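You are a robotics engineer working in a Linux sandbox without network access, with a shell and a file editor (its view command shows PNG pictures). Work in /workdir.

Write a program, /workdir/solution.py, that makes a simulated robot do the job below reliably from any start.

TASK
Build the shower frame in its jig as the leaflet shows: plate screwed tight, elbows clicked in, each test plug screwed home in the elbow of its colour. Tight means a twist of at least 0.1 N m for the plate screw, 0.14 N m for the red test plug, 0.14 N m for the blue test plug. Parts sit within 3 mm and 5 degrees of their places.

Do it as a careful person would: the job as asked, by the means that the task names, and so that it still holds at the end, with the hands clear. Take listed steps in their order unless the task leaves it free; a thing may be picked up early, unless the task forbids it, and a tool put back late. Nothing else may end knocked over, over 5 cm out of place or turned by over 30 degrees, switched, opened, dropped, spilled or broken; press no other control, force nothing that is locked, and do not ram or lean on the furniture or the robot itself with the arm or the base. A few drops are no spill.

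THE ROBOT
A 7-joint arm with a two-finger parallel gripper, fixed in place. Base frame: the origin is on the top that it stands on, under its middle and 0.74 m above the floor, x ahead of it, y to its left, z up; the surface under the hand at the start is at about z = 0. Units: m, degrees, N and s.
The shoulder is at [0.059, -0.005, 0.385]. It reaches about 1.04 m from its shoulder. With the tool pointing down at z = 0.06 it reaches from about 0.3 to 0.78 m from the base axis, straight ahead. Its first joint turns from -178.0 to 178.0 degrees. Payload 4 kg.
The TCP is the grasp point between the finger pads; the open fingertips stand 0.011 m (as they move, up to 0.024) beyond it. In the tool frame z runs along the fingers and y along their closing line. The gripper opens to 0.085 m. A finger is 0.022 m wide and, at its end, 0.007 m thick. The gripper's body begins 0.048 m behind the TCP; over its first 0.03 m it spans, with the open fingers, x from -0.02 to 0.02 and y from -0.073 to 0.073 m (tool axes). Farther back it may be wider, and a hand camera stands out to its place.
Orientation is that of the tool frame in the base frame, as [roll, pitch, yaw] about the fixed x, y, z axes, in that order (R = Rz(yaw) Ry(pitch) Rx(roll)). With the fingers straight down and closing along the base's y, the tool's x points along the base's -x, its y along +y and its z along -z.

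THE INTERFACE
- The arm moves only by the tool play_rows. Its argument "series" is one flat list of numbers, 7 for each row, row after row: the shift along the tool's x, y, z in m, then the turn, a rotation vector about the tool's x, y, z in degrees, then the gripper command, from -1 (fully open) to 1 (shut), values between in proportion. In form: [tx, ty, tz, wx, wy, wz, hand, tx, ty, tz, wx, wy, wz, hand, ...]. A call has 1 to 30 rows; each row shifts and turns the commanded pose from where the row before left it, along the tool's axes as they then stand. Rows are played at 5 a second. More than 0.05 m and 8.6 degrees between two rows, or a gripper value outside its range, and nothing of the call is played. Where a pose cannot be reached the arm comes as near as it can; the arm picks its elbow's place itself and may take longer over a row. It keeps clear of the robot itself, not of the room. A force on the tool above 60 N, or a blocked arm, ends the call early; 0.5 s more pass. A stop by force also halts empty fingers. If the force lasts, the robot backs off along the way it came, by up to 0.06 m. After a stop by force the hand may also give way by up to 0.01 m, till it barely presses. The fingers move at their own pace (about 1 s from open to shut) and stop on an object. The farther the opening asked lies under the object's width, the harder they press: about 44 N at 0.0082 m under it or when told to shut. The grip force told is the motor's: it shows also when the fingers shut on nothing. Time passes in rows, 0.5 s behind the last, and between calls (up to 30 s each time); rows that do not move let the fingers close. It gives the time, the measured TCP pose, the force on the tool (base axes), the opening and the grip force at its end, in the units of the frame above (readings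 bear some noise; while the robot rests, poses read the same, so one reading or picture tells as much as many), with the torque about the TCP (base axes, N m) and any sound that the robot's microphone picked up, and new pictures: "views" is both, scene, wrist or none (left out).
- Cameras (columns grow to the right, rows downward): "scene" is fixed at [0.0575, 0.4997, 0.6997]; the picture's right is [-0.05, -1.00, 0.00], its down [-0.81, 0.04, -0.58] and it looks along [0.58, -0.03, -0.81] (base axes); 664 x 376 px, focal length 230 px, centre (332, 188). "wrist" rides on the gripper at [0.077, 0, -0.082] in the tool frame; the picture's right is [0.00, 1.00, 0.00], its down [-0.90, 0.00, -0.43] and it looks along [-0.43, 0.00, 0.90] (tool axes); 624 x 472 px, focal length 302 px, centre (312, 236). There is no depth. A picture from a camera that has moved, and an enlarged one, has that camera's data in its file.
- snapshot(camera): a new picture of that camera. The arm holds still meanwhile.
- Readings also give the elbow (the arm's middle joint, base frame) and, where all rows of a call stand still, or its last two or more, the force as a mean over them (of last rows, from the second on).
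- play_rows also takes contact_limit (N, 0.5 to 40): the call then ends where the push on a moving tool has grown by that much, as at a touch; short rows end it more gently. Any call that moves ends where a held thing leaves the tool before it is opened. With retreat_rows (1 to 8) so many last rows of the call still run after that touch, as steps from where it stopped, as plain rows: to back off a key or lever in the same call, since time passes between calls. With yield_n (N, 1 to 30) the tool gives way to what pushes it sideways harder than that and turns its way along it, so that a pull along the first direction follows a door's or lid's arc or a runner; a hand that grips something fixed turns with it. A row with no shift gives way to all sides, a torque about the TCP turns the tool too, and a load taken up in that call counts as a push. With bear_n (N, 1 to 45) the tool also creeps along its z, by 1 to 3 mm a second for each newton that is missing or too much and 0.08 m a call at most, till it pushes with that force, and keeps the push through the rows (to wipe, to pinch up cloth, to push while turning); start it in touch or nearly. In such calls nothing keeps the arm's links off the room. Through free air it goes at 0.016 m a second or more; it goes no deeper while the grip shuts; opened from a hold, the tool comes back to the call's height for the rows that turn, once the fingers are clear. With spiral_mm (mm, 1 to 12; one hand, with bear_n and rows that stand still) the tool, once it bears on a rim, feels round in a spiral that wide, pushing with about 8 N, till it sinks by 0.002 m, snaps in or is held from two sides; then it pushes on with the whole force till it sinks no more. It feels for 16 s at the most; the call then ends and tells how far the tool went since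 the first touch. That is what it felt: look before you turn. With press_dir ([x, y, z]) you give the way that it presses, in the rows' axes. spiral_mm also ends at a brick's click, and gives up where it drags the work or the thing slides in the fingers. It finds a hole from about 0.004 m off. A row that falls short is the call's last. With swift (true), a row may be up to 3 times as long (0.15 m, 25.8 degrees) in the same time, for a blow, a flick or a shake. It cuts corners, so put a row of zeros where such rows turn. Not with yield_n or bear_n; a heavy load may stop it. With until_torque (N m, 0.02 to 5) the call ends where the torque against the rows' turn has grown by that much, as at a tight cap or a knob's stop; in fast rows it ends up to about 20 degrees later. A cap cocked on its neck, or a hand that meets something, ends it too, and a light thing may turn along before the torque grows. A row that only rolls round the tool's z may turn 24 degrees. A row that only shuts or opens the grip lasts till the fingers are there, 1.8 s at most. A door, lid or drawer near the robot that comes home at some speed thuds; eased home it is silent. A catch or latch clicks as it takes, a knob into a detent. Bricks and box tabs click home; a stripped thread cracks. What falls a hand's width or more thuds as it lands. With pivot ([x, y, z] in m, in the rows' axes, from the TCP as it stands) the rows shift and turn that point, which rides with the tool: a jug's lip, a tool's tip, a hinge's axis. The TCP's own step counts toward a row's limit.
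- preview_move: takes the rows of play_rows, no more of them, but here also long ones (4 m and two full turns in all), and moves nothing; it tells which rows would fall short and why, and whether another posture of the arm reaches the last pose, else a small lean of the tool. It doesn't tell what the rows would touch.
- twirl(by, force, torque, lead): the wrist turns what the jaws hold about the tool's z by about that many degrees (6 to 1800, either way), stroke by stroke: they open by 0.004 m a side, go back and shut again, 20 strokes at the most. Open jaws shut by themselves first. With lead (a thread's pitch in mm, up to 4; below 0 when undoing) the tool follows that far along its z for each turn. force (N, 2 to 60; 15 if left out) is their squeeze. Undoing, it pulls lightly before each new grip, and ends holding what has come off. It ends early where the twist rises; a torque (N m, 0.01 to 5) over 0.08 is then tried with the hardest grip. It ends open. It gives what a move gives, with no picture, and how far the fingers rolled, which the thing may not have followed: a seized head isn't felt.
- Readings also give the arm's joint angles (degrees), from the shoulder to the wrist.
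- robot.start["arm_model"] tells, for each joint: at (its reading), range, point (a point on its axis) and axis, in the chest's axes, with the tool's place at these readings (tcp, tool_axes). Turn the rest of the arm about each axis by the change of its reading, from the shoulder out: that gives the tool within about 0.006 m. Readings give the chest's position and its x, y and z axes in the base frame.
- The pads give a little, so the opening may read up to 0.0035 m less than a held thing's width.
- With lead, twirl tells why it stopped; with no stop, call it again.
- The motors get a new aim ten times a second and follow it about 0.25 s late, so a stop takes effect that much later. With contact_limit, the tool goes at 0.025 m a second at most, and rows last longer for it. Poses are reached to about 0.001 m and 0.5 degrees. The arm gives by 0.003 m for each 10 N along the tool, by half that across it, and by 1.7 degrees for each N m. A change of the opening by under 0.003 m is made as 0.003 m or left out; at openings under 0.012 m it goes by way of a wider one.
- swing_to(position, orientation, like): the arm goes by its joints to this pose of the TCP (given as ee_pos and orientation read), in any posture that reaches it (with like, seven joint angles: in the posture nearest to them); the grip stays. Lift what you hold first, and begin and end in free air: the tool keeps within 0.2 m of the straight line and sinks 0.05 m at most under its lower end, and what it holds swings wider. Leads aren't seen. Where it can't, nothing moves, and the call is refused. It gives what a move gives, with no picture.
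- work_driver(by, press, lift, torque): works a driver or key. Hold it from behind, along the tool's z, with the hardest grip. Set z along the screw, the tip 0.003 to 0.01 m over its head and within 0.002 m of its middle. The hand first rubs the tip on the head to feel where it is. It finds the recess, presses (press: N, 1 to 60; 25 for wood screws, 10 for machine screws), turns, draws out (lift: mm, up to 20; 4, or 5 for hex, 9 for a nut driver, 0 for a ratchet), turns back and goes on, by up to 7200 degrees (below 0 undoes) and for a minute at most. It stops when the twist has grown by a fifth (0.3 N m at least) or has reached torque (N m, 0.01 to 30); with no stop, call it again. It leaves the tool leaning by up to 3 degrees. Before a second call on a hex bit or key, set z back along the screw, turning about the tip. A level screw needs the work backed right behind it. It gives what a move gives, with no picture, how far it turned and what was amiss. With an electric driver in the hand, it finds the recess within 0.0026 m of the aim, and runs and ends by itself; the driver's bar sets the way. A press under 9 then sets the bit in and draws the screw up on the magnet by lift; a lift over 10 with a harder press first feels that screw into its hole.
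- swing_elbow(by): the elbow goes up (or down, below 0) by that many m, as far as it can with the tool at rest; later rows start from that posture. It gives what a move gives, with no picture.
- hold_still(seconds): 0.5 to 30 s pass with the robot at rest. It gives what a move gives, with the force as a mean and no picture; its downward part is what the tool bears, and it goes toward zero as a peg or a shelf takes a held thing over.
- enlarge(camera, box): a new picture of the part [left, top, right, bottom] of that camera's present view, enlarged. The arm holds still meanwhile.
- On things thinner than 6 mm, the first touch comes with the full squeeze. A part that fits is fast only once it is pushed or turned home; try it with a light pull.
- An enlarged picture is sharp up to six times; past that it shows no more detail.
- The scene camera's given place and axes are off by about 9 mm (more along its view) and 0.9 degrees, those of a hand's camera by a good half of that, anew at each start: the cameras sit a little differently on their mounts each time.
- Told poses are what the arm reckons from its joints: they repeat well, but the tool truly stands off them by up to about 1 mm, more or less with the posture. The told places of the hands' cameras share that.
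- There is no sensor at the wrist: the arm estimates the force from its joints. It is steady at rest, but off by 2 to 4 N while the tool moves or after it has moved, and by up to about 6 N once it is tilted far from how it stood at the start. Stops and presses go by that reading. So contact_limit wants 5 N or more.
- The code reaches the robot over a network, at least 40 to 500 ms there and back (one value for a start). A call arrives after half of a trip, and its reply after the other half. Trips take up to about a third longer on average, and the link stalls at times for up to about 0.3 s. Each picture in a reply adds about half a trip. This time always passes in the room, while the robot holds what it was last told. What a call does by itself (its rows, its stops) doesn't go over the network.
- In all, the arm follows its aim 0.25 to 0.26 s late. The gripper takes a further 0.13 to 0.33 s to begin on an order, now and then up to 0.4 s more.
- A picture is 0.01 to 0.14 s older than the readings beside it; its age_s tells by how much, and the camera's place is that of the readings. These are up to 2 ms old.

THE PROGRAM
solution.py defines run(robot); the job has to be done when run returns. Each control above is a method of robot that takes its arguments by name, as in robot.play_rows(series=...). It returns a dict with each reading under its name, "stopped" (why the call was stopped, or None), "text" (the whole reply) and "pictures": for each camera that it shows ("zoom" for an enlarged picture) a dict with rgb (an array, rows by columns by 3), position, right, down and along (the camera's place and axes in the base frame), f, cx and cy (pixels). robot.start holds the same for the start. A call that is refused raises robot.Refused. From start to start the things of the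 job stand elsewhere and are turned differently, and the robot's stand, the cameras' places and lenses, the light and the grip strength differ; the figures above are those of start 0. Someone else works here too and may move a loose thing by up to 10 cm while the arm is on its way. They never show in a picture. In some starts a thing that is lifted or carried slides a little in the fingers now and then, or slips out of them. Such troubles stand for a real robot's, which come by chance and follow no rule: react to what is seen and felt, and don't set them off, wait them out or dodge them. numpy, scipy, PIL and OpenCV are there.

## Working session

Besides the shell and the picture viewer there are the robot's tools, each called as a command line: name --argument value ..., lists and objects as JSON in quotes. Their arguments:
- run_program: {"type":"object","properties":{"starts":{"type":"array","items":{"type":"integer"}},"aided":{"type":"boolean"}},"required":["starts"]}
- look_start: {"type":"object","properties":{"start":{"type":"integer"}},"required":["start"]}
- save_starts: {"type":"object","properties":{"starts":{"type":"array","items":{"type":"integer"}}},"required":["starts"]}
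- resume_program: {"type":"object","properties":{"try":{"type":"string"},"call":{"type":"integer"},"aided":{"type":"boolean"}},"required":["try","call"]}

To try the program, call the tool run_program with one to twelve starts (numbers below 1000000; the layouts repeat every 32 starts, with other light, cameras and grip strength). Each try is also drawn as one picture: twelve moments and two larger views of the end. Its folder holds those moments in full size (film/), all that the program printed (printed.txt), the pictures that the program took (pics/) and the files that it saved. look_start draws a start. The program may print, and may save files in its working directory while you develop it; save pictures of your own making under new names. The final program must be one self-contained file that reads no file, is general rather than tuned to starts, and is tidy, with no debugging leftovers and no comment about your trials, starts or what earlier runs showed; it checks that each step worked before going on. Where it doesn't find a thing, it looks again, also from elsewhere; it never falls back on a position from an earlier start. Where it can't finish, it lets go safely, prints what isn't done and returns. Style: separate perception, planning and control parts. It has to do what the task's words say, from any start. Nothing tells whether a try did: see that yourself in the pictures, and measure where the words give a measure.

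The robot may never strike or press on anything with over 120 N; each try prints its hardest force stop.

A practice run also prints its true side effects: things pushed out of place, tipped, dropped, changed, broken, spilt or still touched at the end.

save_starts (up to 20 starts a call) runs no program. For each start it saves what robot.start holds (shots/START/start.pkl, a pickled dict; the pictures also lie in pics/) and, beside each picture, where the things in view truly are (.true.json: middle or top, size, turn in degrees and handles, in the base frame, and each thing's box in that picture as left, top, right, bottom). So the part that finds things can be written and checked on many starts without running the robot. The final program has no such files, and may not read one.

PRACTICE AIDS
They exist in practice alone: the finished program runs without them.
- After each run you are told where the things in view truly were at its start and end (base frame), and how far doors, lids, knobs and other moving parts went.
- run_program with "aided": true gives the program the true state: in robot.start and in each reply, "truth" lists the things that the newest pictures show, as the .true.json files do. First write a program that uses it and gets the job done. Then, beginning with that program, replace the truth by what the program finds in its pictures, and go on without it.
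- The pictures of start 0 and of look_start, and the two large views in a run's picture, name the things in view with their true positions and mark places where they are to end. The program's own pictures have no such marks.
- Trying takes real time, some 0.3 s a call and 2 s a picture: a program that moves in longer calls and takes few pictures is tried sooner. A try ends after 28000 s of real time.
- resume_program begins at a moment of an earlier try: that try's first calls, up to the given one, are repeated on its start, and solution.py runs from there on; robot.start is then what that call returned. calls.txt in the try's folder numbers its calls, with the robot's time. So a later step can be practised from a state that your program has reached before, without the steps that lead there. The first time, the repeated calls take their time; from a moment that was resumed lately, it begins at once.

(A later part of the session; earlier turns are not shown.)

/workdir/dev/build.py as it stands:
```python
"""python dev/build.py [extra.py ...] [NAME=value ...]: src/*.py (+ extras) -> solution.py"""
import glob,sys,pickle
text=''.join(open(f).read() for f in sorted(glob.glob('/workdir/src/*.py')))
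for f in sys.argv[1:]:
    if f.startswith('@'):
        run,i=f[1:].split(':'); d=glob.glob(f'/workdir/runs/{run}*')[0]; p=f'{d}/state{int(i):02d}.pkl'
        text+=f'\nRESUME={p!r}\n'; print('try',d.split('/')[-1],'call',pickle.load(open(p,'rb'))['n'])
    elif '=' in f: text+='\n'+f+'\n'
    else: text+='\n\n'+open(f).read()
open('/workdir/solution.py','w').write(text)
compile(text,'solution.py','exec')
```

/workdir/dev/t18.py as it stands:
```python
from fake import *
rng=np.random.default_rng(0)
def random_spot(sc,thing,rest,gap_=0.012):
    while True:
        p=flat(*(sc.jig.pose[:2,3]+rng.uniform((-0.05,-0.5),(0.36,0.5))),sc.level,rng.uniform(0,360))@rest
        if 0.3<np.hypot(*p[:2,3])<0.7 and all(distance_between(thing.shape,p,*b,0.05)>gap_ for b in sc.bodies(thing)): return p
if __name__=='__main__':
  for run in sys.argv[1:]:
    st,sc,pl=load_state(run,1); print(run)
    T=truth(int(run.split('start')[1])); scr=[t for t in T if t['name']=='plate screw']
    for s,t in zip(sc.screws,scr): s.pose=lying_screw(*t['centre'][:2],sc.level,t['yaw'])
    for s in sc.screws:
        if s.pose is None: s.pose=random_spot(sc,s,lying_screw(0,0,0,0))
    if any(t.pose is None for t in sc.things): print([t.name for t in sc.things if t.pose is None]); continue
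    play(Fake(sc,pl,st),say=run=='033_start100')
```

```bash
cd /workdir && cat src/40_planning.py
```

```text
# =============================================================================
# Planning: what the arm can reach, what the hand would hit, and ways between poses
# =============================================================================

FULL_OPENING = 0.085


def paced(poses, step):
    """Rows along a chain of poses that start and end gently, at most step metres each."""
    costs = [1e-9]
    for a, b in zip(poses, poses[1:]):
        distance, angle = gap(a, b)
        rolled = angle_between(a[:3, 2], b[:3, 2]) < 0.05 and distance < 0.01 * MM
        costs.append(max(distance / step, angle / (16 if rolled else min(8, 300 * step)), 1e-9))
    marks = np.cumsum(costs)
    count = int(np.ceil(marks[-1] + 2))
    speed = np.minimum(1, np.minimum(np.arange(count) + 1, count - np.arange(count)) / 3)
    rows = []
    for mark in np.cumsum(speed) / speed.sum() * marks[-1]:
        i = int(np.clip(np.searchsorted(marks, mark), 1, len(poses) - 1))
        rows.append(blend(poses[i - 1], poses[i], np.clip(1 - (marks[i] - mark) / costs[i], 0, 1)))
    return rows


class Reach:
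    """The arm as two links between the shoulder and the wrist, and the hand beyond that."""

    def __init__(self, start):
        model = start["arm_model"]
        points = np.array(model["point"]) + start["chest position"]
        self.shoulder = np.r_[points[0, :2], points[1, 2]]
        self.upper = np.linalg.norm(points[3] - points[1])
        self.fore = np.linalg.norm(points[5] - points[3])
        self.hand = np.linalg.norm(np.array(model["tcp"]) - model["point"][5])

    def azimuth(self, point):
        return heading(point - self.shoulder)

    def polar(self, radius, azimuth, height, roll=0.0, lean=(0.0, 0.0)):
        """A pose as the first joint sees it. The hand points down, but for a lean round the radius and across it."""
        return (flat(*self.shoulder[:2], height, azimuth) @ twist([radius, 0, 0, *np.radians(lean), 0])
                @ tool_down((0, 0, 0), roll))

    def at_radius(self, pose, radius):
        outward = (pose[:3, 3] - self.shoulder) * (1, 1, 0)
        return shift(*(radius * unit(outward) - outward)) @ pose

    def pose_of(self, joints):
        """About the pose of the tool at some joint angles."""
        pose = shift(*self.shoulder) @ turn(EZ, joints[0])
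        for length, bend, spin in zip((self.upper, self.fore, self.hand), joints[1::2], joints[2::2]):
            pose = pose @ turn(EY, bend) @ shift(z=length) @ turn(EZ, -spin)
        return pose @ turn(EZ, 180)

    def posture(self, pose, like=None):
        """About the joint angles for a pose with the elbow up, and the places of elbow and wrist; None out of reach.

        The wrist has two ways to stand: it takes the one nearer to like, or else the one farther from its ends.
        """
        wrist = pose[:3, 3] - self.hand * pose[:3, 2]
        offset = wrist - self.shoulder
        span = np.linalg.norm(offset)
        cosine = (span ** 2 - self.upper ** 2 - self.fore ** 2) / (2 * self.upper * self.fore)
        if not np.cos(np.radians(142)) < cosine < np.cos(np.radians(16)):
            return None
        fold = np.arccos(cosine)
        lean = np.arccos(offset[2] / span) - np.arctan2(self.fore * np.sin(fold), self.upper + self.fore * cosine)
        upper = turn(EZ, heading(offset)) @ turn(EY, np.degrees(lean))
        hand = inv(upper @ turn(EY, np.degrees(fold))) @ pose @ turn(EZ, 180)
        side, bend = heading(hand[:3, 2]), np.degrees(np.arccos(np.clip(hand[2, 2], -1, 1)))
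        roll = heading((turn(EY, -bend) @ turn(EZ, -side) @ hand)[:3, 0])
        ways = wrap(np.array([(-side, bend, -roll), (180 - side, -bend, 180 - roll)]))
        way = ways[np.abs(ways - (0 if like is None else like[4:])).max(1).argmin()]
        joints = np.r_[heading(offset), np.degrees(lean), 0, np.degrees(fold), way]
        return joints, self.shoulder + self.upper * upper[:3, 2], wrist

    def carry_on(self, joints, poses):
        """The joint angles to which some come as the tool goes along a chain of poses."""
        for pose in sampled(poses)[1:]:
            joints = self.posture(pose, joints)[0]
        return joints

    def sweep(self, a, b):
        """The poses that the tool passes as the joints go evenly from one set of angles to another."""
        return [self.pose_of(joints) for joints in np.linspace(a, b, 2 + int(np.abs(b - a) @ (4, 4, 2, 3, 2, 2, 1) / 12))]

    def detours(self, a, b):
        """Chains of joint angles from one set to another: by way of other radii, or with the arm drawn up."""
        for radius in (0.42, 0.34, 0.5):
            stops = [self.posture(self.at_radius(self.pose_of(end), radius), end) for end in (a, b)]
            if all(stops):
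                yield [a, stops[0][0], stops[1][0], b]
        for lean in (12, 0, -12):
            yield [a, *(np.r_[self.azimuth(self.pose_of(end)[:3, 3]), lean, 0, 134, end[4], np.clip(end[5], -25, 25), end[6]]
                        for end in (a, b)), b]

    def hops(self, a, b):
        """Joint angles at which to pause between two sets, so that the tool neither sags nor swings wide."""
        points = np.array([pose[:3, 3] for pose in self.sweep(a, b)])
        if (np.linalg.norm(points - np.linspace(points[0], points[-1], len(points)), axis=1).max() < 0.12
                and points[:, 2].min() > points[[0, -1], 2].min() - 0.03):
            return [b]
        return self.hops(a, (a + b) / 2) + self.hops((a + b) / 2, b)

    def strain(self, pose, leeway=0):
        """How awkward a pose is: about 0 if easy, 1 if near a limit, infinite if past one by over leeway degrees."""
        posture = self.posture(pose)
        if posture is None:
            return np.inf
        azimuth, _, _, fold, side, bend, roll = posture[0]
        winding = max(abs(wrap(side + roll)), abs(side), abs(roll))
        if max(winding - 160, abs(bend) - 108, -150 - azimuth, azimuth - 115) > leeway:
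            return np.inf
        return float(ramp(winding, 90, 160) ** 2 * 3 + ramp(fold, 135, 142) + ramp(fold, 40, 16)
                     + ramp(abs(bend), 85, 108) + ramp(abs(np.sin(np.radians(side)) * bend), 25, 80)
                     + 2 * ramp(abs(azimuth + 10), 85, 125))


def distance_between(shape, pose, other, other_pose, horizon):
    """About the gap between two shapes, or the horizon if it is wider than that."""
    nearest = horizon
    for a, b, relative in ((shape, other, inv(other_pose) @ pose), (other, shape, inv(pose) @ other_pose)):
        points = apply(relative, a.probes)
        low, high = b.bounds
        if np.any(points.min(0) > high + horizon) or np.any(points.max(0) < low - horizon):
            return horizon
        points = points[np.all((points > low - horizon) & (points < high + horizon), axis=1)]
        if len(points):
            nearest = min(nearest, b.distance(points).min())
    return nearest


class Planner:
    """Chooses grasps, places to look from and ways, among the things of the scene."""

    HORIZON, SWING_ROOM, NO_CLIMB = 0.025, 0.02, 0.005

    def __init__(self, reach, scene):
        self.reach, self.scene = reach, scene
        self.failed, self.rolled = [], collections.Counter()

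    def clearance(self, tool, opening, load=None, ignore=(), bench=True):
        """The least gap from the hand, its load and the forearm to all that isn't ignored."""
        scene, posture = self.scene, self.reach.posture(tool)
        if posture is None:
            return -np.inf
        moving = [(hand_shape(round(opening, 3), True), tool)]
        if load:
            moving.append((load.thing.shape, tool @ load.hold))
        standing = scene.bodies(*ignore, load and load.thing)
        if scene.jig.pose is not None:
            standing.append((scene.room, scene.jig.pose))
        gaps = [distance_between(*a, *b, self.HORIZON) for a in moving for b in standing]
        forearm = np.linspace(posture[1], posture[2], 6)
        gaps += [(shape.distance(apply(inv(pose), forearm)) - np.linspace(swing, 0.06, 6)).min() for shape, pose in standing
                 for other, swing in ((scene.room, 0.12), (scene.leaflet.shape, 0.06)) if shape is other]
        if bench:
            gaps += [apply(pose, shape.probes)[:, 2].min() - scene.level for shape, pose in moving]
        return min(gaps)

    def is_free(self, poses, margin, *state, **options):
        return (all(np.isfinite(self.reach.strain(pose, 6)) for pose in poses[1:])
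                and all(self.clearance(pose, *state, **options) >= margin for pose in poses))

    def cruising_height(self, tool, opening, load):
        """The height of the TCP at which the hand and its load pass over anything loose on the bench."""
        lowest = apply(tool, hand_shape(round(opening, 3), True).probes)[:, 2].min()
        if load:
            lowest = min(lowest, apply(tool @ load.hold, load.thing.shape.probes)[:, 2].min())
        return self.scene.level + 0.085 + tool[2, 3] - lowest

    def climb(self, pose, height, *state):
        """A chain of poses from a pose up to a height and into the clear, if need be out from under something."""
        top = shift(z=max(0, height - pose[2, 3])) @ pose
        margin = min(self.clearance(pose, *state) - 1 * MM, 3 * MM)
        outward = unit(pose[:3, 3] * (1, 1, 0))
        for aside in (0, 0.02, 0.04, 0.07, -0.03, -0.06, -0.1):
            for first in ((0.005, 0.025, height) if aside else (0,)):
                low = shift(z=min(first, top[2, 3] - pose[2, 3])) @ pose
                chain = [pose, low, shift(*(aside * outward)) @ low, shift(*(aside * outward)) @ top]
                if self.clearance(chain[-1], *state) > 8 * MM and self.is_free(sampled(chain), margin, *state):
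                    return chain
        return None

    def route(self, start, joints, goal, *state):
        """A free way for the hand: a chain of poses up, joint angles to swing through, and a chain of poses on.

        Swings are less exact than rows, so a narrow way is given as poses throughout.
        """
        reach = self.reach
        floor = max(self.cruising_height(pose, *state) for pose in (start, goal))
        margin = min(0.015, *(self.clearance(pose, *state) - 1 * MM for pose in (start, goal)))
        if np.all(np.less(gap(start, goal), (0.06, 20))) and self.goes_straight(joints, start, goal, margin, *state):
            return [start], [], [start, goal]
        narrow, needed = None, 4 * MM
        for rise, direct in sorted(itertools.product((0, 0.02, 0.04, 0.07, 0.1, 0.15, 0.22), (True, False)),
                                   key=lambda option: option[0] - 0.11 * option[1]):
            up, down = self.climb(start, floor + rise, *state), self.climb(goal, floor + rise, *state)
            if up is None or down is None or reach.posture(goal) is None:
                continue
            ends = (reach.carry_on(joints, up) if gap(up[0], up[-1])[0] > self.NO_CLIMB else joints,
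                    reach.carry_on(reach.posture(goal)[0], down))
            for stops in [ends] if direct else reach.detours(*ends):
                arcs = [reach.sweep(a, b) for a, b in zip(stops, stops[1:])]
                drift = np.linspace((up[-1] - arcs[0][0])[:3, 3], 0, len(arcs[0]))
                arc = [shift(*off) @ pose for off, pose in zip(drift, arcs[0])] + sum(arcs[1:], [])
                room = self.room_along(arc, needed, *state)
                if room >= self.SWING_ROOM:
                    return up, [hop for a, b in zip(stops, stops[1:]) for hop in reach.hops(a, b)], down[::-1]
                if room >= needed:
                    narrow, needed = (up, [], up[-1:] + arc[1:-1] + down[::-1]), min(room + 4 * MM, self.SWING_ROOM)
            if narrow is None and not direct and self.goes_straight(ends[0], up[-1], down[-1], needed, *state):
                narrow = up, [], up[-1:] + down[::-1]
        if narrow is None:
            raise NoWay("found no free way for the hand")
        return narrow

    def goes_straight(self, joints, start, goal, margin, *state):
        """Whether the straight way between two poses is free and doesn't wind the wrist up."""
        return (self.is_free(sampled([start, goal]), margin, *state)
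                and np.abs(self.reach.carry_on(joints, [start, goal])[4:]).max() < 160)

    def room_along(self, poses, needed, *state):
        """The least clearance along a way at cruising height; 0 if it sinks under that or lacks what is needed."""
        if any(pose[2, 3] < self.cruising_height(pose, *state) - 0.015 for pose in poses):
            return 0
        gaps = list(itertools.takewhile(lambda room: room >= needed, (self.clearance(pose, *state) for pose in poses)))
        return min(gaps) if len(gaps) == len(poses) else 0

    def viewpoints(self, point, distance, near, mount):
        """Poses from which the camera sees a point from above: first those nearest to a given pose, last those farther off."""
        options = []
        azimuth = self.reach.azimuth(point)
        leans = ((0, 0), (0, -20), (0, 20), (0, -40), (24, 0), (-24, 0))
        for roll, lean, back in itertools.product(range(-120, 121, 30), leans, (0, 0.06)):
            tool = self.reach.polar(0.4, azimuth, 0, roll, lean)
            tool[:3, 3] = point - tool[:3, :3] @ (mount[:3, 3] + (distance + back) * turn(EY, -17)[:3, 2])
            cost = self.effort(tool) + np.hypot(*lean) / 25 + gap(near, tool)[1] / 120 + 100 * back
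            cost += 12 * (np.isfinite(cost) and self.scene.hides(point + 3 * MM * EZ, apply(tool, mount[:3, 3])))
            options.append((cost, len(options), tool))
        return (tool for cost, _, tool in sorted(options)
                if np.isfinite(cost) and self.clearance(tool, FULL_OPENING) > 0.015)

    def effort(self, tool):
        """How awkward it is to work at a pose and to rise from it; more so where the like has failed before."""
        if tool[2, 2] > -0.28:
            return np.inf
        failures = sum(gap(tool, other)[0] < 8 * MM and np.abs(np.diag(inv(other) @ tool)[:3]).min() > 0.985
                       for other in self.failed)
        return max(self.reach.strain(tool), min(3, 0.5 * self.reach.strain(shift(z=0.08) @ tool))) + 2 * failures

    def choose(self, thing, grasps, seats, limit=np.inf):
        """The easiest grasp with which a thing can be taken and put on one of its seats: (grasp, seat, opening)."""
        options = []
        for grasp in grasps:
            cost = grasp.cost + self.effort(grasp.on(thing))
            if cost < limit:
                options += [(cost + self.effort(seat @ grasp.tool), len(options) + i, grasp, seat)
                            for i, seat in enumerate(seats)]
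        best, rooms = None, {}
        for cost, _, grasp, seat in sorted(options):
            if cost >= limit:
                break
            for spare in grasp.spares:
                opening = min(grasp.width + 2 * spare, FULL_OPENING)
                if (id(grasp), spare) not in rooms:
                    rooms[id(grasp), spare] = self.room_for(thing, grasp.on(thing), grasp.width, opening)
                room = rooms[id(grasp), spare]
                if room > 0.7 * MM:
                    room = min(room, self.room_for(thing, seat @ grasp.tool, grasp.width, min(opening, grasp.width + 8 * MM)))
                total = cost + 3 * ramp(min(room, spare), 5 * MM, 0) ** 2
                if room > 0.7 * MM and total < limit:
                    best, limit = (grasp, seat, opening), total
        return best

    def release(self, thing, grasp):
        """How to let a thing go so that it ends as upright as may be: a cost, its pose over z = 0, and which way ends up."""
        shape, back, sides = thing.shape, -grasp.tool[:3, 2], grasp.tool[:3, :2].T
        leans = np.radians(np.arange(0, 73, 6))[:, None, None]
        across = unit(np.vstack([sides, -sides, EZ - back * back[2] + 1e-4 * sides[1]]))
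        ups = (np.cos(leans) * back + np.sin(leans) * across).reshape(-1, 3)
        ups = np.vstack([ups, EZ]) if angle_between(back, EZ) < 72 else ups
        ups = thing.pose[2:3, :3] if thing in self.scene.screws else ups
        doubt = 0.15 + 0.25 * np.abs(ups @ sides[1])[:, None]
        ends = shape.toppled(unit(ups + doubt * unit(back - ups * (ups @ back)[:, None] + 1e-6)))
        hand = apply(grasp.tool, hand_shape(round(min(grasp.width + 10 * MM, FULL_OPENING), 3), True).probes)
        feet = (shape.probes @ ups.T).min(0)
        falls = np.maximum(0, feet - (hand @ ups.T).min(0))
        left, tips, leaning = (np.degrees(np.arccos(cosine.clip(-1, 1))) for cosine in (ends[:, 2], (ends * ups).sum(1), ups @ back))
        costs = ((left > 15) * (2 + left / 12) + tips / 25 + falls / 0.01 + ((ups @ shape.filling.mean(0) - feet) / 0.036) ** 2
                 + (leaning / 50) ** 2 + 3 * (ups @ sides[1]) ** 2)
        best = costs.argmin()
        return costs[best], shift(z=falls[best] - feet[best]) @ stood_on(ups[best]), ends[best]

    def rightings(self, thing, up):
        """The best few grasps with which to go on righting a thing that lies on the bench with a direction upward."""
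        foot, options = (thing.shape.probes @ up).min(), []
        for grasp in tumbled_grasps(thing.name):
            lean = angle_between(up, -grasp.tool[:3, 2])
            if lean < 52 and (apply(grasp.tool, hand_shape(round(grasp.width, 3), True).probes) @ up).min() > foot:
                options.append((self.release(thing, grasp)[0] + grasp.cost + (lean / 50) ** 2, len(options), grasp))
        return [grasp for cost, _, grasp in sorted(options)[:8] if cost < min(options)[0] + 2]

    def places_to_release(self, thing, grasp):
        """Poses over free bench at which to let a thing go, so that it ends on its foot or can be righted from there."""
        _, released, up = self.release(thing, grasp)
        needs = [[grasp]]
        if angle_between(up, EZ) > 15 and thing not in self.scene.screws:
            rested = stood_on(released[:3, :3] @ up) @ released
            rested[:2, 3] += (apply(released, thing.shape.filling) - apply(rested, thing.shape.filling)).mean(0)[:2]
            rested[2, 3] -= apply(rested, thing.shape.probes)[:, 2].min()
            needs.append([then._replace(tool=inv(released) @ rested @ then.tool) for then in self.rightings(thing, up)])
        return self.clear_spots(thing, released, [grasps for grasps in needs if grasps], thing.middle)

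    def way_to_clear(self, thing):
        """Grasps with which a badly lying part can be taken to free bench and the places for it there, or None."""
        def kind(grasp):
            return thing.name, grasp.width, *thing.pose[2, :3].round()

        options = []
        for grasp in tumbled_grasps(thing.name):
            tool = grasp.on(thing)
            if tool[2, 2] < -0.55 and np.isfinite(self.effort(tool)):
                cost = self.release(thing, grasp)[0] + grasp.cost + self.effort(tool) + 2 * (1 + tool[2, 2])
                options.append((cost + 2 * self.rolled[kind(grasp)], len(options), grasp))
        for room, (_, _, grasp) in itertools.product((2.5 * MM, 1.2 * MM, 0.7 * MM), sorted(options)):
            tool = grasp.on(thing)
            for spare in grasp.spares:
                opening = min(grasp.width + 2 * spare, FULL_OPENING)
                if self.straddles(thing, tool, grasp.width, opening) and self.room_for(thing, tool, grasp.width, opening) > room:
                    grasp = grasp._replace(spares=[spare])
                    spots = self.places_to_release(thing, grasp)
                    if spots:
                        self.rolled[kind(grasp)] += 1
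                        return [grasp], spots
                    break
        return None

    def way_to_turn(self, screw, need, near):
        """Grasps with which a screw can be laid near a point so that another grasp takes it, and the places, or None."""
        way = lying_screw_grasps(), self.clear_spots(screw, lying_screw(0, 0, 0, 0), [[need]], near)
        return way if self.choose(screw, *way) else None

    def straddles(self, thing, tool, width, opening):
        """Whether the hand gets round a thing, over the bench, and closes on it with nothing but the pads."""
        hands = [(hand_shape(round(wide, 3), True), shift(*rise * way_out(tool)) @ tool)
                 for rise, wide in ((0, width + 4 * MM), (0, opening), (0.012, opening), (0.03, opening))]
        return all(apply(pose, hand.probes)[:, 2].min() > self.scene.level - MM
                   and distance_between(hand, pose, thing.shape, thing.pose, 5 * MM) > MM for hand, pose in hands)

    def way_to_drag(self, thing):
        """Where to press on a hemmed-in part with the shut fingers, and a slide that gains room round it."""
        def gaps(slide):
            pose = shift(*slide + 3 * MM * EZ) @ thing.pose
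            return np.array([distance_between(thing.shape, pose, *body, 0.04) for body in self.scene.bodies(thing)])

        def crowding(slide):
            return ((1 - gaps(slide).clip(0) / 0.04) ** 2).sum() + 2 * np.linalg.norm(slide)

        inside = apply(thing.pose, thing.shape.filling)
        over = inside[np.linalg.norm((inside - inside.mean(0))[:, :2], axis=1).argmin()] + 0.2 * EZ
        top = over - EZ * thing.shape.entry(apply(inv(thing.pose), over), -thing.pose[2:3, :3])[0]
        tools = [shift(*top) @ touch.tool @ shift(y=aside * MM) for aside in (0, 4, -4)
                 for touch in pinches([(0, 0, 0, yaw, 0) for yaw in range(0, 180, 30)], 0, LEANS[:5])]
        tools = [tool for tool in sorted(tools, key=lambda tool: round(self.effort(tool) + 10 * tool[2, 2], 1))
                 if distance_between(hand_shape(0, True), shift(z=6 * MM) @ tool, thing.shape, thing.pose, 5 * MM) > 2 * MM]
        slides = [apply(turn(EZ, angle), length * EX) for length in (0.02, 0.04, 0.07, 0.11) for angle in range(0, 360, 15)]
        least, limit = np.minimum(gaps(0 * EX), 3 * MM) - MM, crowding(0 * EX)
        for cost, slide in sorted((crowding(slide), tuple(slide)) for slide in slides):
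            way = sampled([np.eye(4), shift(*slide)])
            if (cost < limit and self.scene.on_bench(apply(way[-1], inside)[:, :2], 0.02).all()
                    and all(np.all(gaps(step[:3, 3]) > least) for step in way)):
                for tool in tools:
                    if self.is_free([step @ tool for step in way[:1] + way], 2 * MM, 0, ignore=[thing], bench=False):
                        return tool, way[-1]
        raise NoWay(f"found no way to take the {thing.name}")

    def clear_spots(self, thing, resting, needs, near):
        """Places on free bench for a thing in its resting pose, close to it and a point.

        Each of the needs is a list of grasps, of which one has to be possible there.
        """
        def has_room(pose, grasp, room):
            tool, opening = pose @ grasp.tool, min(grasp.width + 0.02, FULL_OPENING)
            return self.effort(tool) < 0.08 / room and self.room_for(thing, tool, grasp.width, opening) > 0.6 * room

        scene, options = self.scene, []
        resting = shift(*-apply(resting, thing.shape.filling.mean(0))[:2]) @ resting
        spots = np.array([thing.middle] + [apply(turn(EZ, azimuth), (radius, 0, 0)) + self.reach.shoulder
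                                           for radius in np.arange(0.28, 0.66, 0.06)
                                           for azimuth in np.arange(-100, 100, 3.2 / radius)])[:, :2]
        for spot, yaw in itertools.product(spots[scene.vacant(spots, thing, margin=0.05)], range(0, 360, 30)):
            pose = flat(*spot, scene.level, self.reach.azimuth(np.r_[spot, 0]) + yaw) @ resting
            if scene.vacant(apply(pose, thing.shape.filling)[:, :2], thing, margin=0.04).all():
                way = np.linalg.norm(pose[:3, 3] - thing.middle) + np.linalg.norm(pose[:3, 3] - near)
                effort = sum(min(self.effort(pose @ grasp.tool) for grasp in grasps[:3]) for grasps in needs)
                options.append((2 * way + effort, len(options), pose))
        for room in (0.035, 0.02, 0.008):
            free = (pose for cost, _, pose in sorted(options) if cost < 0.16 / room
                    and all(distance_between(thing.shape, pose, *body, room) >= room for body in scene.bodies(thing))
                    and all(any(has_room(pose, grasp, room) for grasp in grasps) for grasps in needs))
            free = list(itertools.islice(free, 6))
            if free:
                break
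        return free

    def room_for(self, thing, tool, width, opening):
        """The least gap round the fingers as they come down to a pose and close. They may touch what a screw lies on."""
        if apply(tool, hand_shape(round(width, 3), True).probes)[:, 2].min() < self.scene.level - 2.5 * MM:
            return -np.inf
        if thing in self.scene.screws and angle_between(thing.pose[:3, 2], EZ) > 30 and thing.middle[2] > self.scene.level + 0.012:
            tool = shift(z=4 * MM) @ tool
        return min(self.clearance(shift(*rise * way_out(tool)) @ tool, wide, ignore=[thing], bench=False)
                   for rise, wide in ((0, opening), (0, width), (0.015, opening), (0.04, opening), (0.08, opening)))


def sampled(chain):
    """Poses close enough together along a chain to check it for collisions."""
    poses = chain[:1]
    for a, b in zip(chain, chain[1:]):
        count = int(np.ceil(max(gap(a, b)[0] / 0.015, gap(a, b)[1] / 5) - 1e-6))
        poses += [blend(a, b, (i + 1) / count) for i in range(count)]
    return poses
```

```bash
cd /workdir && cat dev/t50.py dev/drill2.py dev/hook.py dev/t47.py; cat dev/L dev/R dev/SL; ls runs | tail -5
```

```text
from t18 import *
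st,sc,pl=state_at_end(sys.argv[1]); t=sc.screws[int(sys.argv[2])]; J=sc.jig.pose
print('screw in jig',apply(inv(J),t.middle)*1e3,heading(t.pose[:3,2])-heading(J[:3,0]),'stand',apply(inv(J),sc.stand.pose[:3,3])*1e3)
spots=pl.clear_spots(t,lying_screw(0,0,0,0),[[slanted_screw_grasps()[0]]],sc.stand.middle); print(len(spots))
R=[]
for g in lying_screw_grasps():
    tool=g.on(t); e=pl.effort(tool)
    if not np.isfinite(e): continue
    op=g.width+2*g.spares[-1]; room=pl.room_for(t,tool,g.width,op)
    if room>-0.004:
        hs=hand_shape(round(op,3),True)
        who=sorted((round(distance_between(hs,tool,o.shape,o.pose,0.02)*1e3,1),o.name) for o in sc.things if o.pose is not None and o is not t)[:2]
        R.append((round(room*1e3,1),round(e,1),round(g.cost,1),round(g.width*1e3),round(heading(tool[:3,0])),round(angle_between(tool[:3,2],-EZ)),who,[round(pl.effort(s@g.tool),1) for s in spots]))
for r in sorted(R,reverse=True)[:8]: print(r)
# ---- development only: lets go of the screws on their way, to exercise the recovery
_hop = Looker.hop; PLAN = {}
def hop(s, joints):
    if not PLAN:
        PLAN.update({t.name: 3 for t in s.scene.screws}, rng=np.random.default_rng(int(np.asarray(s.first_picture['rgb'], np.int64).sum())))
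    rng, arm = PLAN['rng'], s.arm
    if s.load and PLAN.get(s.load.thing.name):
        upright = (arm.pose @ s.load.hold)[2, 2] > 0.9 and np.linalg.norm(arm.pose[:2, 3] - s.scene.stand.pose[:2, 3]) < 0.06
        if rng.uniform() < (0.85 if upright else 0.15):
            PLAN[s.load.thing.name] -= 1; share = max(0, rng.uniform(-0.3, 1))
            if share: _hop(s, arm.joints + share * (joints - arm.joints))
            print('DROP', s.load.thing.name, arm.pose[:3, 3]); arm.grip(0.015); arm.grip(0)
            return False
    return _hop(s, joints)
Looker.hop = hop
_specks = Scene.specks
def specks(s, chart):
    r = _specks(s, chart); log(f'  specks h{(chart.level - s.level) * 1e3:.0f} v{len(chart.views)}', [tuple(np.round(p[:2] * 1e3).astype(int).tolist()) for p in r[:5]])
    if chart.level == s.level and len(chart.views) < 6: dump_views('specks', s, s.screws[0], chart.views, chart.low + 0.2)
    return r
Scene.specks = specks
_ss = Scene.search_screw
def search_screw(s, screw, point, views):
    dump_views('screw', s, screw, views, point); r = _ss(s, screw, point, views); log('   ->', r and show(screw.pose), *truth_of(B[0].arm.robot, screw)); return r
Scene.search_screw = search_screw
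# ---- development harness (never part of the final program)
import pickle, sys, traceback, os, time, base64, zlib
np.set_printoptions(suppress=True, linewidth=200, precision=2)
RESUME = None
STOP = None
def log(*a):
    with open('log.txt', 'a') as f: f.write(' '.join(map(str, a)) + '\n')
def show(p):
    return f"({p[0,3]*1e3:.1f} {p[1,3]*1e3:.1f} {p[2,3]*1e3:.1f} y{heading(p[:3,0]):.2f} t{angle_between(p[:3,2],EZ):.1f})"
class Spy:
    def __init__(s, robot): s._r = robot; s.start = robot.start; s.Refused = robot.Refused; s.n = 0; s.truth = []
    def __getattr__(s, name):
        def f(**k):
            s.n += 1
            try: r = getattr(s._r, name)(**k)
            except s.Refused as e: log(f'  #{s.n} {name} REFUSED', k, e); s.n -= 1; raise
            if r.get('truth'): s.truth = r['truth']
            if 'ee_pos' in r:
                o = {a: np.round(b).astype(int).tolist() if a == 'like' else b for a, b in k.items() if a not in ('series', 'position', 'orientation')}
                extra = [l for l in r['text'].splitlines() if l.split(':')[0] not in KNOWN]
                log(f"  #{s.n} {name} {len(k.get('series', []))//7} {o or ''} t{r['time_s']} {np.round(np.array(r['ee_pos'])*1e3,1).tolist()} {r['orientation']} F{r['force']} T{r['torque']} w{r['gripper_width']*1e3:.1f} g{r['gripper_force']:.0f} q{np.round(r['joint angles']).astype(int).tolist()} ez{r['elbow'][2]:.2f}", *extra)
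            elif 'heard' in r or 'heard' in r.get('text', ''): log(f'  #{s.n} {name} heard', r.get('heard'))
            return r
        return f
KNOWN = {'stops so far','time_s','ee_pos','orientation','force','mean force','torque','gripper_width','gripper_force','joint angles','elbow','chest position','chest axes',"joints allow a turn about the tool's z of"}
_fit = fit; FITS = [0]; B = [None]
def fit(shape, pose, views, slack, others=(), frame=None, free=False, effort=9000):
    r = _fit(shape, pose, views, slack, others, frame, free, effort)
    who = sys._getframe(1).f_code.co_name
    if not free and who not in ('<genexpr>', '<listcomp>', 'settled', 'search'):
        name = ([t.name for t in B[0].scene.things if t.shape is shape] + ['?'])[0]
        d = inv(pose) @ r.pose; FITS[0] += 1
        if who == 'look_round': log(f' round {name} s{r.support:.2f} n{r.count}')
        elif len(views) < 5 and r.support > 0.15 or who in ('refit', 'weigh_up'):
            log(f" fit{FITS[0]} {who} {name} s{r.support:.2f} n{r.count} {show(r.pose)} d{d[:3,3]*1e3}{np.degrees(rotvec(d))}")
            pickle.dump((name, pose, r.pose, [(v.picture, v.tool, v.opening, v.load and (v.load.thing.name, v.load.hold)) for v in views], B[0].camera.mount, slack, frame,
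                         {t.name: t.pose for t in B[0].scene.things}), open(f'fit{FITS[0]:03d}.pkl', 'wb'))
    return r
_weigh = Handler.weigh_up
def weigh_up(s, view):
    before = s.load.hold
    try: _weigh(s, view)
    finally:
        FITS[0] += 1; t = s.load.thing; d = inv(before) @ s.load.hold; r = _fit(t.shape, view.tool @ s.load.hold, [view], np.zeros(6))
        log(f" fit{FITS[0]} weigh {t.name} s{r.support:.2f} n{r.count} d{d[:3,3]*1e3}{np.degrees(rotvec(d))}")
        pickle.dump((t.name, view.tool @ before, view.tool @ s.load.hold, [(view.picture, view.tool, view.opening, None)], s.camera.mount, None, None, {}), open(f'fit{FITS[0]:03d}.pkl', 'wb'))
Handler.weigh_up = weigh_up
_print = print
def print(*a): log('!!!', *a); _print(*a)
_same = looks_the_same
def looks_the_same(*a):
    r = _same(*a); log('  same', r); return r
_hunt = Looker.hunt; HUNTS = [0]
def truth_of(spy, thing):
    return [f"{t['name']} {t['centre']} {t['yaw']} t{t['tilt']};" for t in spy.truth if t['name'].split()[-1] in thing.name or 'tail' in t['name'] and 'elbow' in thing.name]
def hunt(s, thing):
    log(' hunt', thing.name, thing.pose is not None and show(thing.pose))
    try: _hunt(s, thing)
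    finally: log('  truth', *truth_of(s.arm.robot, thing))
    log(' found', show(thing.pose), 'middle', thing.middle * 1e3)
Looker.hunt = hunt
def dump_views(kind, scene, thing, views, *args):
    HUNTS[0] += 1; log(f'  {kind} hunt{HUNTS[0]:02d}', *args)
    pickle.dump((kind, thing.name, args, [(v.picture, v.tool, v.opening) for v in views], views[0].camera.mount, {t.name: t.pose for t in scene.things},
                 scene.level, scene.bench_colour, thing.colours, B[0].arm.robot.truth), open(f'hunt{HUNTS[0]:02d}.pkl', 'wb'))
def spy_on(kind):
    old = getattr(Scene, kind)
    def new(s, views, thing, *args):
        dump_views(kind, s, thing, views, *args); t = time.process_time(); r = old(s, views, thing, *args); log('   ->', r, f'cpu {time.process_time() - t:.0f}'); return r
    setattr(Scene, kind, new)
spy_on('guess'); spy_on('search_anyhow')
def save_state(b, spy, i):
    st = dict(n=spy.n, i=i, mount=b.camera.mount, aim=b.arm.aim, order=b.arm.order, reach=b.reach.__dict__,
              things=[(t.name, t.pose, (t.riding, t.lost, t.colours)) for t in b.scene.things], studs=[t.name for t in b.scene.studs],
              scene={k: getattr(b.scene, k) for k in ('level', 'bench_colour')}, lens=b.first_picture, specks=b.specks,
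              load=b.load and (b.load.thing.name, b.load.hold, b.load.width),
              overview=[])
    pickle.dump(st, open(f'state{i:02d}.pkl', 'wb'))
def run(robot):
    spy = Spy(robot); first = 0
    if RESUME:
        st = pickle.load(open(RESUME, 'rb'))
        Reach.__init__ = lambda s, start: s.__dict__.update(st['reach'])
        spy.start = dict(robot.start, pictures={'wrist': st['lens']})
    b = B[0] = Builder(spy)
    if RESUME:
        spy.n, first = st['n'], st['i']; b.camera.mount, b.arm.aim, b.arm.order = st['mount'], st['aim'], st['order']
        by = {t.name: t for t in b.scene.things}
        for n, p, ip in st['things']:
            by[n].pose = p
            if ip: by[n].riding, by[n].lost, by[n].colours = ip
        b.scene.studs = [by[n] for n in st['studs']]; b.scene.__dict__.update(st['scene'])
        b.overview = [View(p, T, w, b.camera) for p, T, w in st['overview']]
        b.specks = st.get('specks', [])
        if st['load']: b.load = Load(by[st['load'][0]], *st['load'][1:])
    try:
        for i, (name, step) in enumerate(b.steps()):
            if i < first: continue
            if i: save_state(b, spy, i)
            if i == STOP: break
            log(f'=== {i} {name} (call {spy.n}, cpu {time.process_time():.0f})'); ok = b.attempt(name, step)
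            log(f'  truth', *[f"{t['name']} {t['centre']} {t['yaw']} t{t['tilt']};" for t in spy.truth])
            if not ok: raise Trouble('GAVE UP ' + name)
            if i == 0:
                pickle.dump([(v.picture, v.tool, v.opening) for v in b.overview], open('survey.pkl', 'wb'))
                log('level', b.scene.level, *[f'\n   {t.name} {show(t.pose) if t.pose is not None else None}' for t in b.scene.things])
        else: save_state(b, spy, i + 1); b.withdraw(); _print('BUILT')
    except Exception:
        save_state(b, spy, 99); log(traceback.format_exc()); print(traceback.format_exc().splitlines()[-1])
# screws that lie on ledges, with perfect perception
from t18 import *
seed=int(sys.argv[1]); rng=np.random.default_rng(seed); np.random.seed(seed)
runs=list({int(k[9:])%32:k for k in LAYOUTS}.values())
kinds=sys.argv[3:] or ['stand','margin','plate','well','noggin']
for k in range(int(sys.argv[2])):
    run=runs[rng.integers(len(runs))]; kind=kinds[k%len(kinds)]
    st,sc,pl=load_state(run,1)
    if any(t.pose is None for t in sc.things if t not in sc.screws): continue
    b=Fake(sc,pl,st); b.arm.swings=0; J=sc.jig.pose
    for t,x,y,z,yaw in [(sc.studs[0],0,-135,15,0),(sc.studs[1],0,135,15,0),(sc.drilled_noggin,60,0,46,90),(sc.clip_noggin,-60,0,46,90),(sc.plate,60,0,78,-90)]:
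        t.pose=J@flat(x*MM,y*MM,z*MM,yaw)
    u=rng.uniform; t=sc.screws[0]
    base,p={'stand':(sc.stand.pose,(u(-30,30),u(-12,12),15)),'margin':(J,(u(85,122),u(-100,100),15)),'plate':(J,(u(48,72),u(-50,50),81)),
            'well':(J,(u(-35,35),u(-100,100),15)),'noggin':(J,(u(-75,-45),u(-150,150),78))}[kind]
    t.pose=lying_screw(*apply(base,np.array(p)*MM),u(0,360))@shift(z=5*MM); t0=time.process_time()
    print(run[-3:],kind,np.round(p),f'y{wrap(heading(t.pose[:3,2])-heading(J[:3,0])):.0f}',end=' ')
    S.fit=nofit
    try: b.stand_screw(t); res='ok'
    except Exception as e: res='FAIL '+repr(e)+str([f.name for f in traceback.extract_tb(e.__traceback__)][2:])
    print(res,f'cpu{time.process_time()-t0:.0f}',' '.join(n.replace('lift ','').replace('down ','') for n in b.notes if n!='hunt'),flush=True)
#!/bin/bash
# L run from to : compact log
python3 - "$@" <<'P'
import sys,re,glob
t=open(glob.glob(f'/workdir/runs/{sys.argv[1]}*/log.txt')[0]).read().split('\n'); a,b=sys.argv[2],sys.argv[3] if len(sys.argv)>3 else 'zzz'
on=False
for l in t:
    if l.startswith('=== '+a+' ') or l.startswith('  #'+a[1:]+' ') and a[0]=='c': on=True
    elif l.startswith('=== '+b+' ') or l.startswith('  #'+b[1:]+' ') and b[0]=='c': break
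    if on:
        l=re.sub('the force on the tool changed.*got','contact',l); l=l.replace('play_rows','p').replace("'contact_limit': ",'cl').replace(', ',',')
        if len(sys.argv)<=4: l=re.sub(r' q\[.*?\] ez\S+','',l); l=re.sub(r' T\[.*?\]','',l)
        print(l[:420])
P
#!/bin/bash
# R run : troubles, per-step call counts
for d in /workdir/runs/$1*; do echo "${d##*/} $(grep '^===' $d/log.txt | sed 's/=== \([0-9]*\).*call \([0-9]*\),.*/\2/' | awk 'NR>1{printf "%d ", $1-p}{p=$1}') $(grep '^===' $d/log.txt | tail -1 | grep -o 'cpu [0-9]*') sounds: $(grep -o 'heard.\{0,14\}' $d/log.txt | tr -cd 'a-z \n' | sed 's/heard *//' | cut -d' ' -f1 | tr '\n' ' ')"; done
#!/bin/bash
# SL run : what came before each natural slip
for d in /workdir/runs/$1*; do python3 - $d <<'P'
import sys,re
L=open(sys.argv[1]+'/log.txt').read().split('\n')
for i,l in enumerate(L):
    if 'has left the fingers' in l and not any('DROP' in m for m in L[i-4:i]):
        calls=[m for m in L[max(0,i-40):i] if m.startswith('  #') and ' w' in m][-6:]
        print(sys.argv[1][-3:],l[4:].split(': ')[-1][4:-21],'|',' | '.join(re.sub(r'  #(\d+) (\w)\S+ (\d+) .*? t[\d.]+ \[(.*?)\] \[(.*?)\].* w(\S+) .*',lambda m:f"{m[2]}{m[3]} z{float(m[4].split(',')[2]):.0f} w{m[6]}",c) for c in calls), calls[-1][calls[-1].find(' ez')+7:][:60])
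P
done
051_start180
051_start181
051_start182
051_start183
051_start184
```

```bash
cd /workdir && python dev/build.py && wc solution.py && python -c "import ast;ast.parse(open('solution.py').read())" && grep -n "pickle\|open(\|truth" solution.py | head; python -m pyflakes solution.py 2>&1 | head
```

```text
  2568  16387 135751 solution.py
python3.13: No module named pyflakes
```

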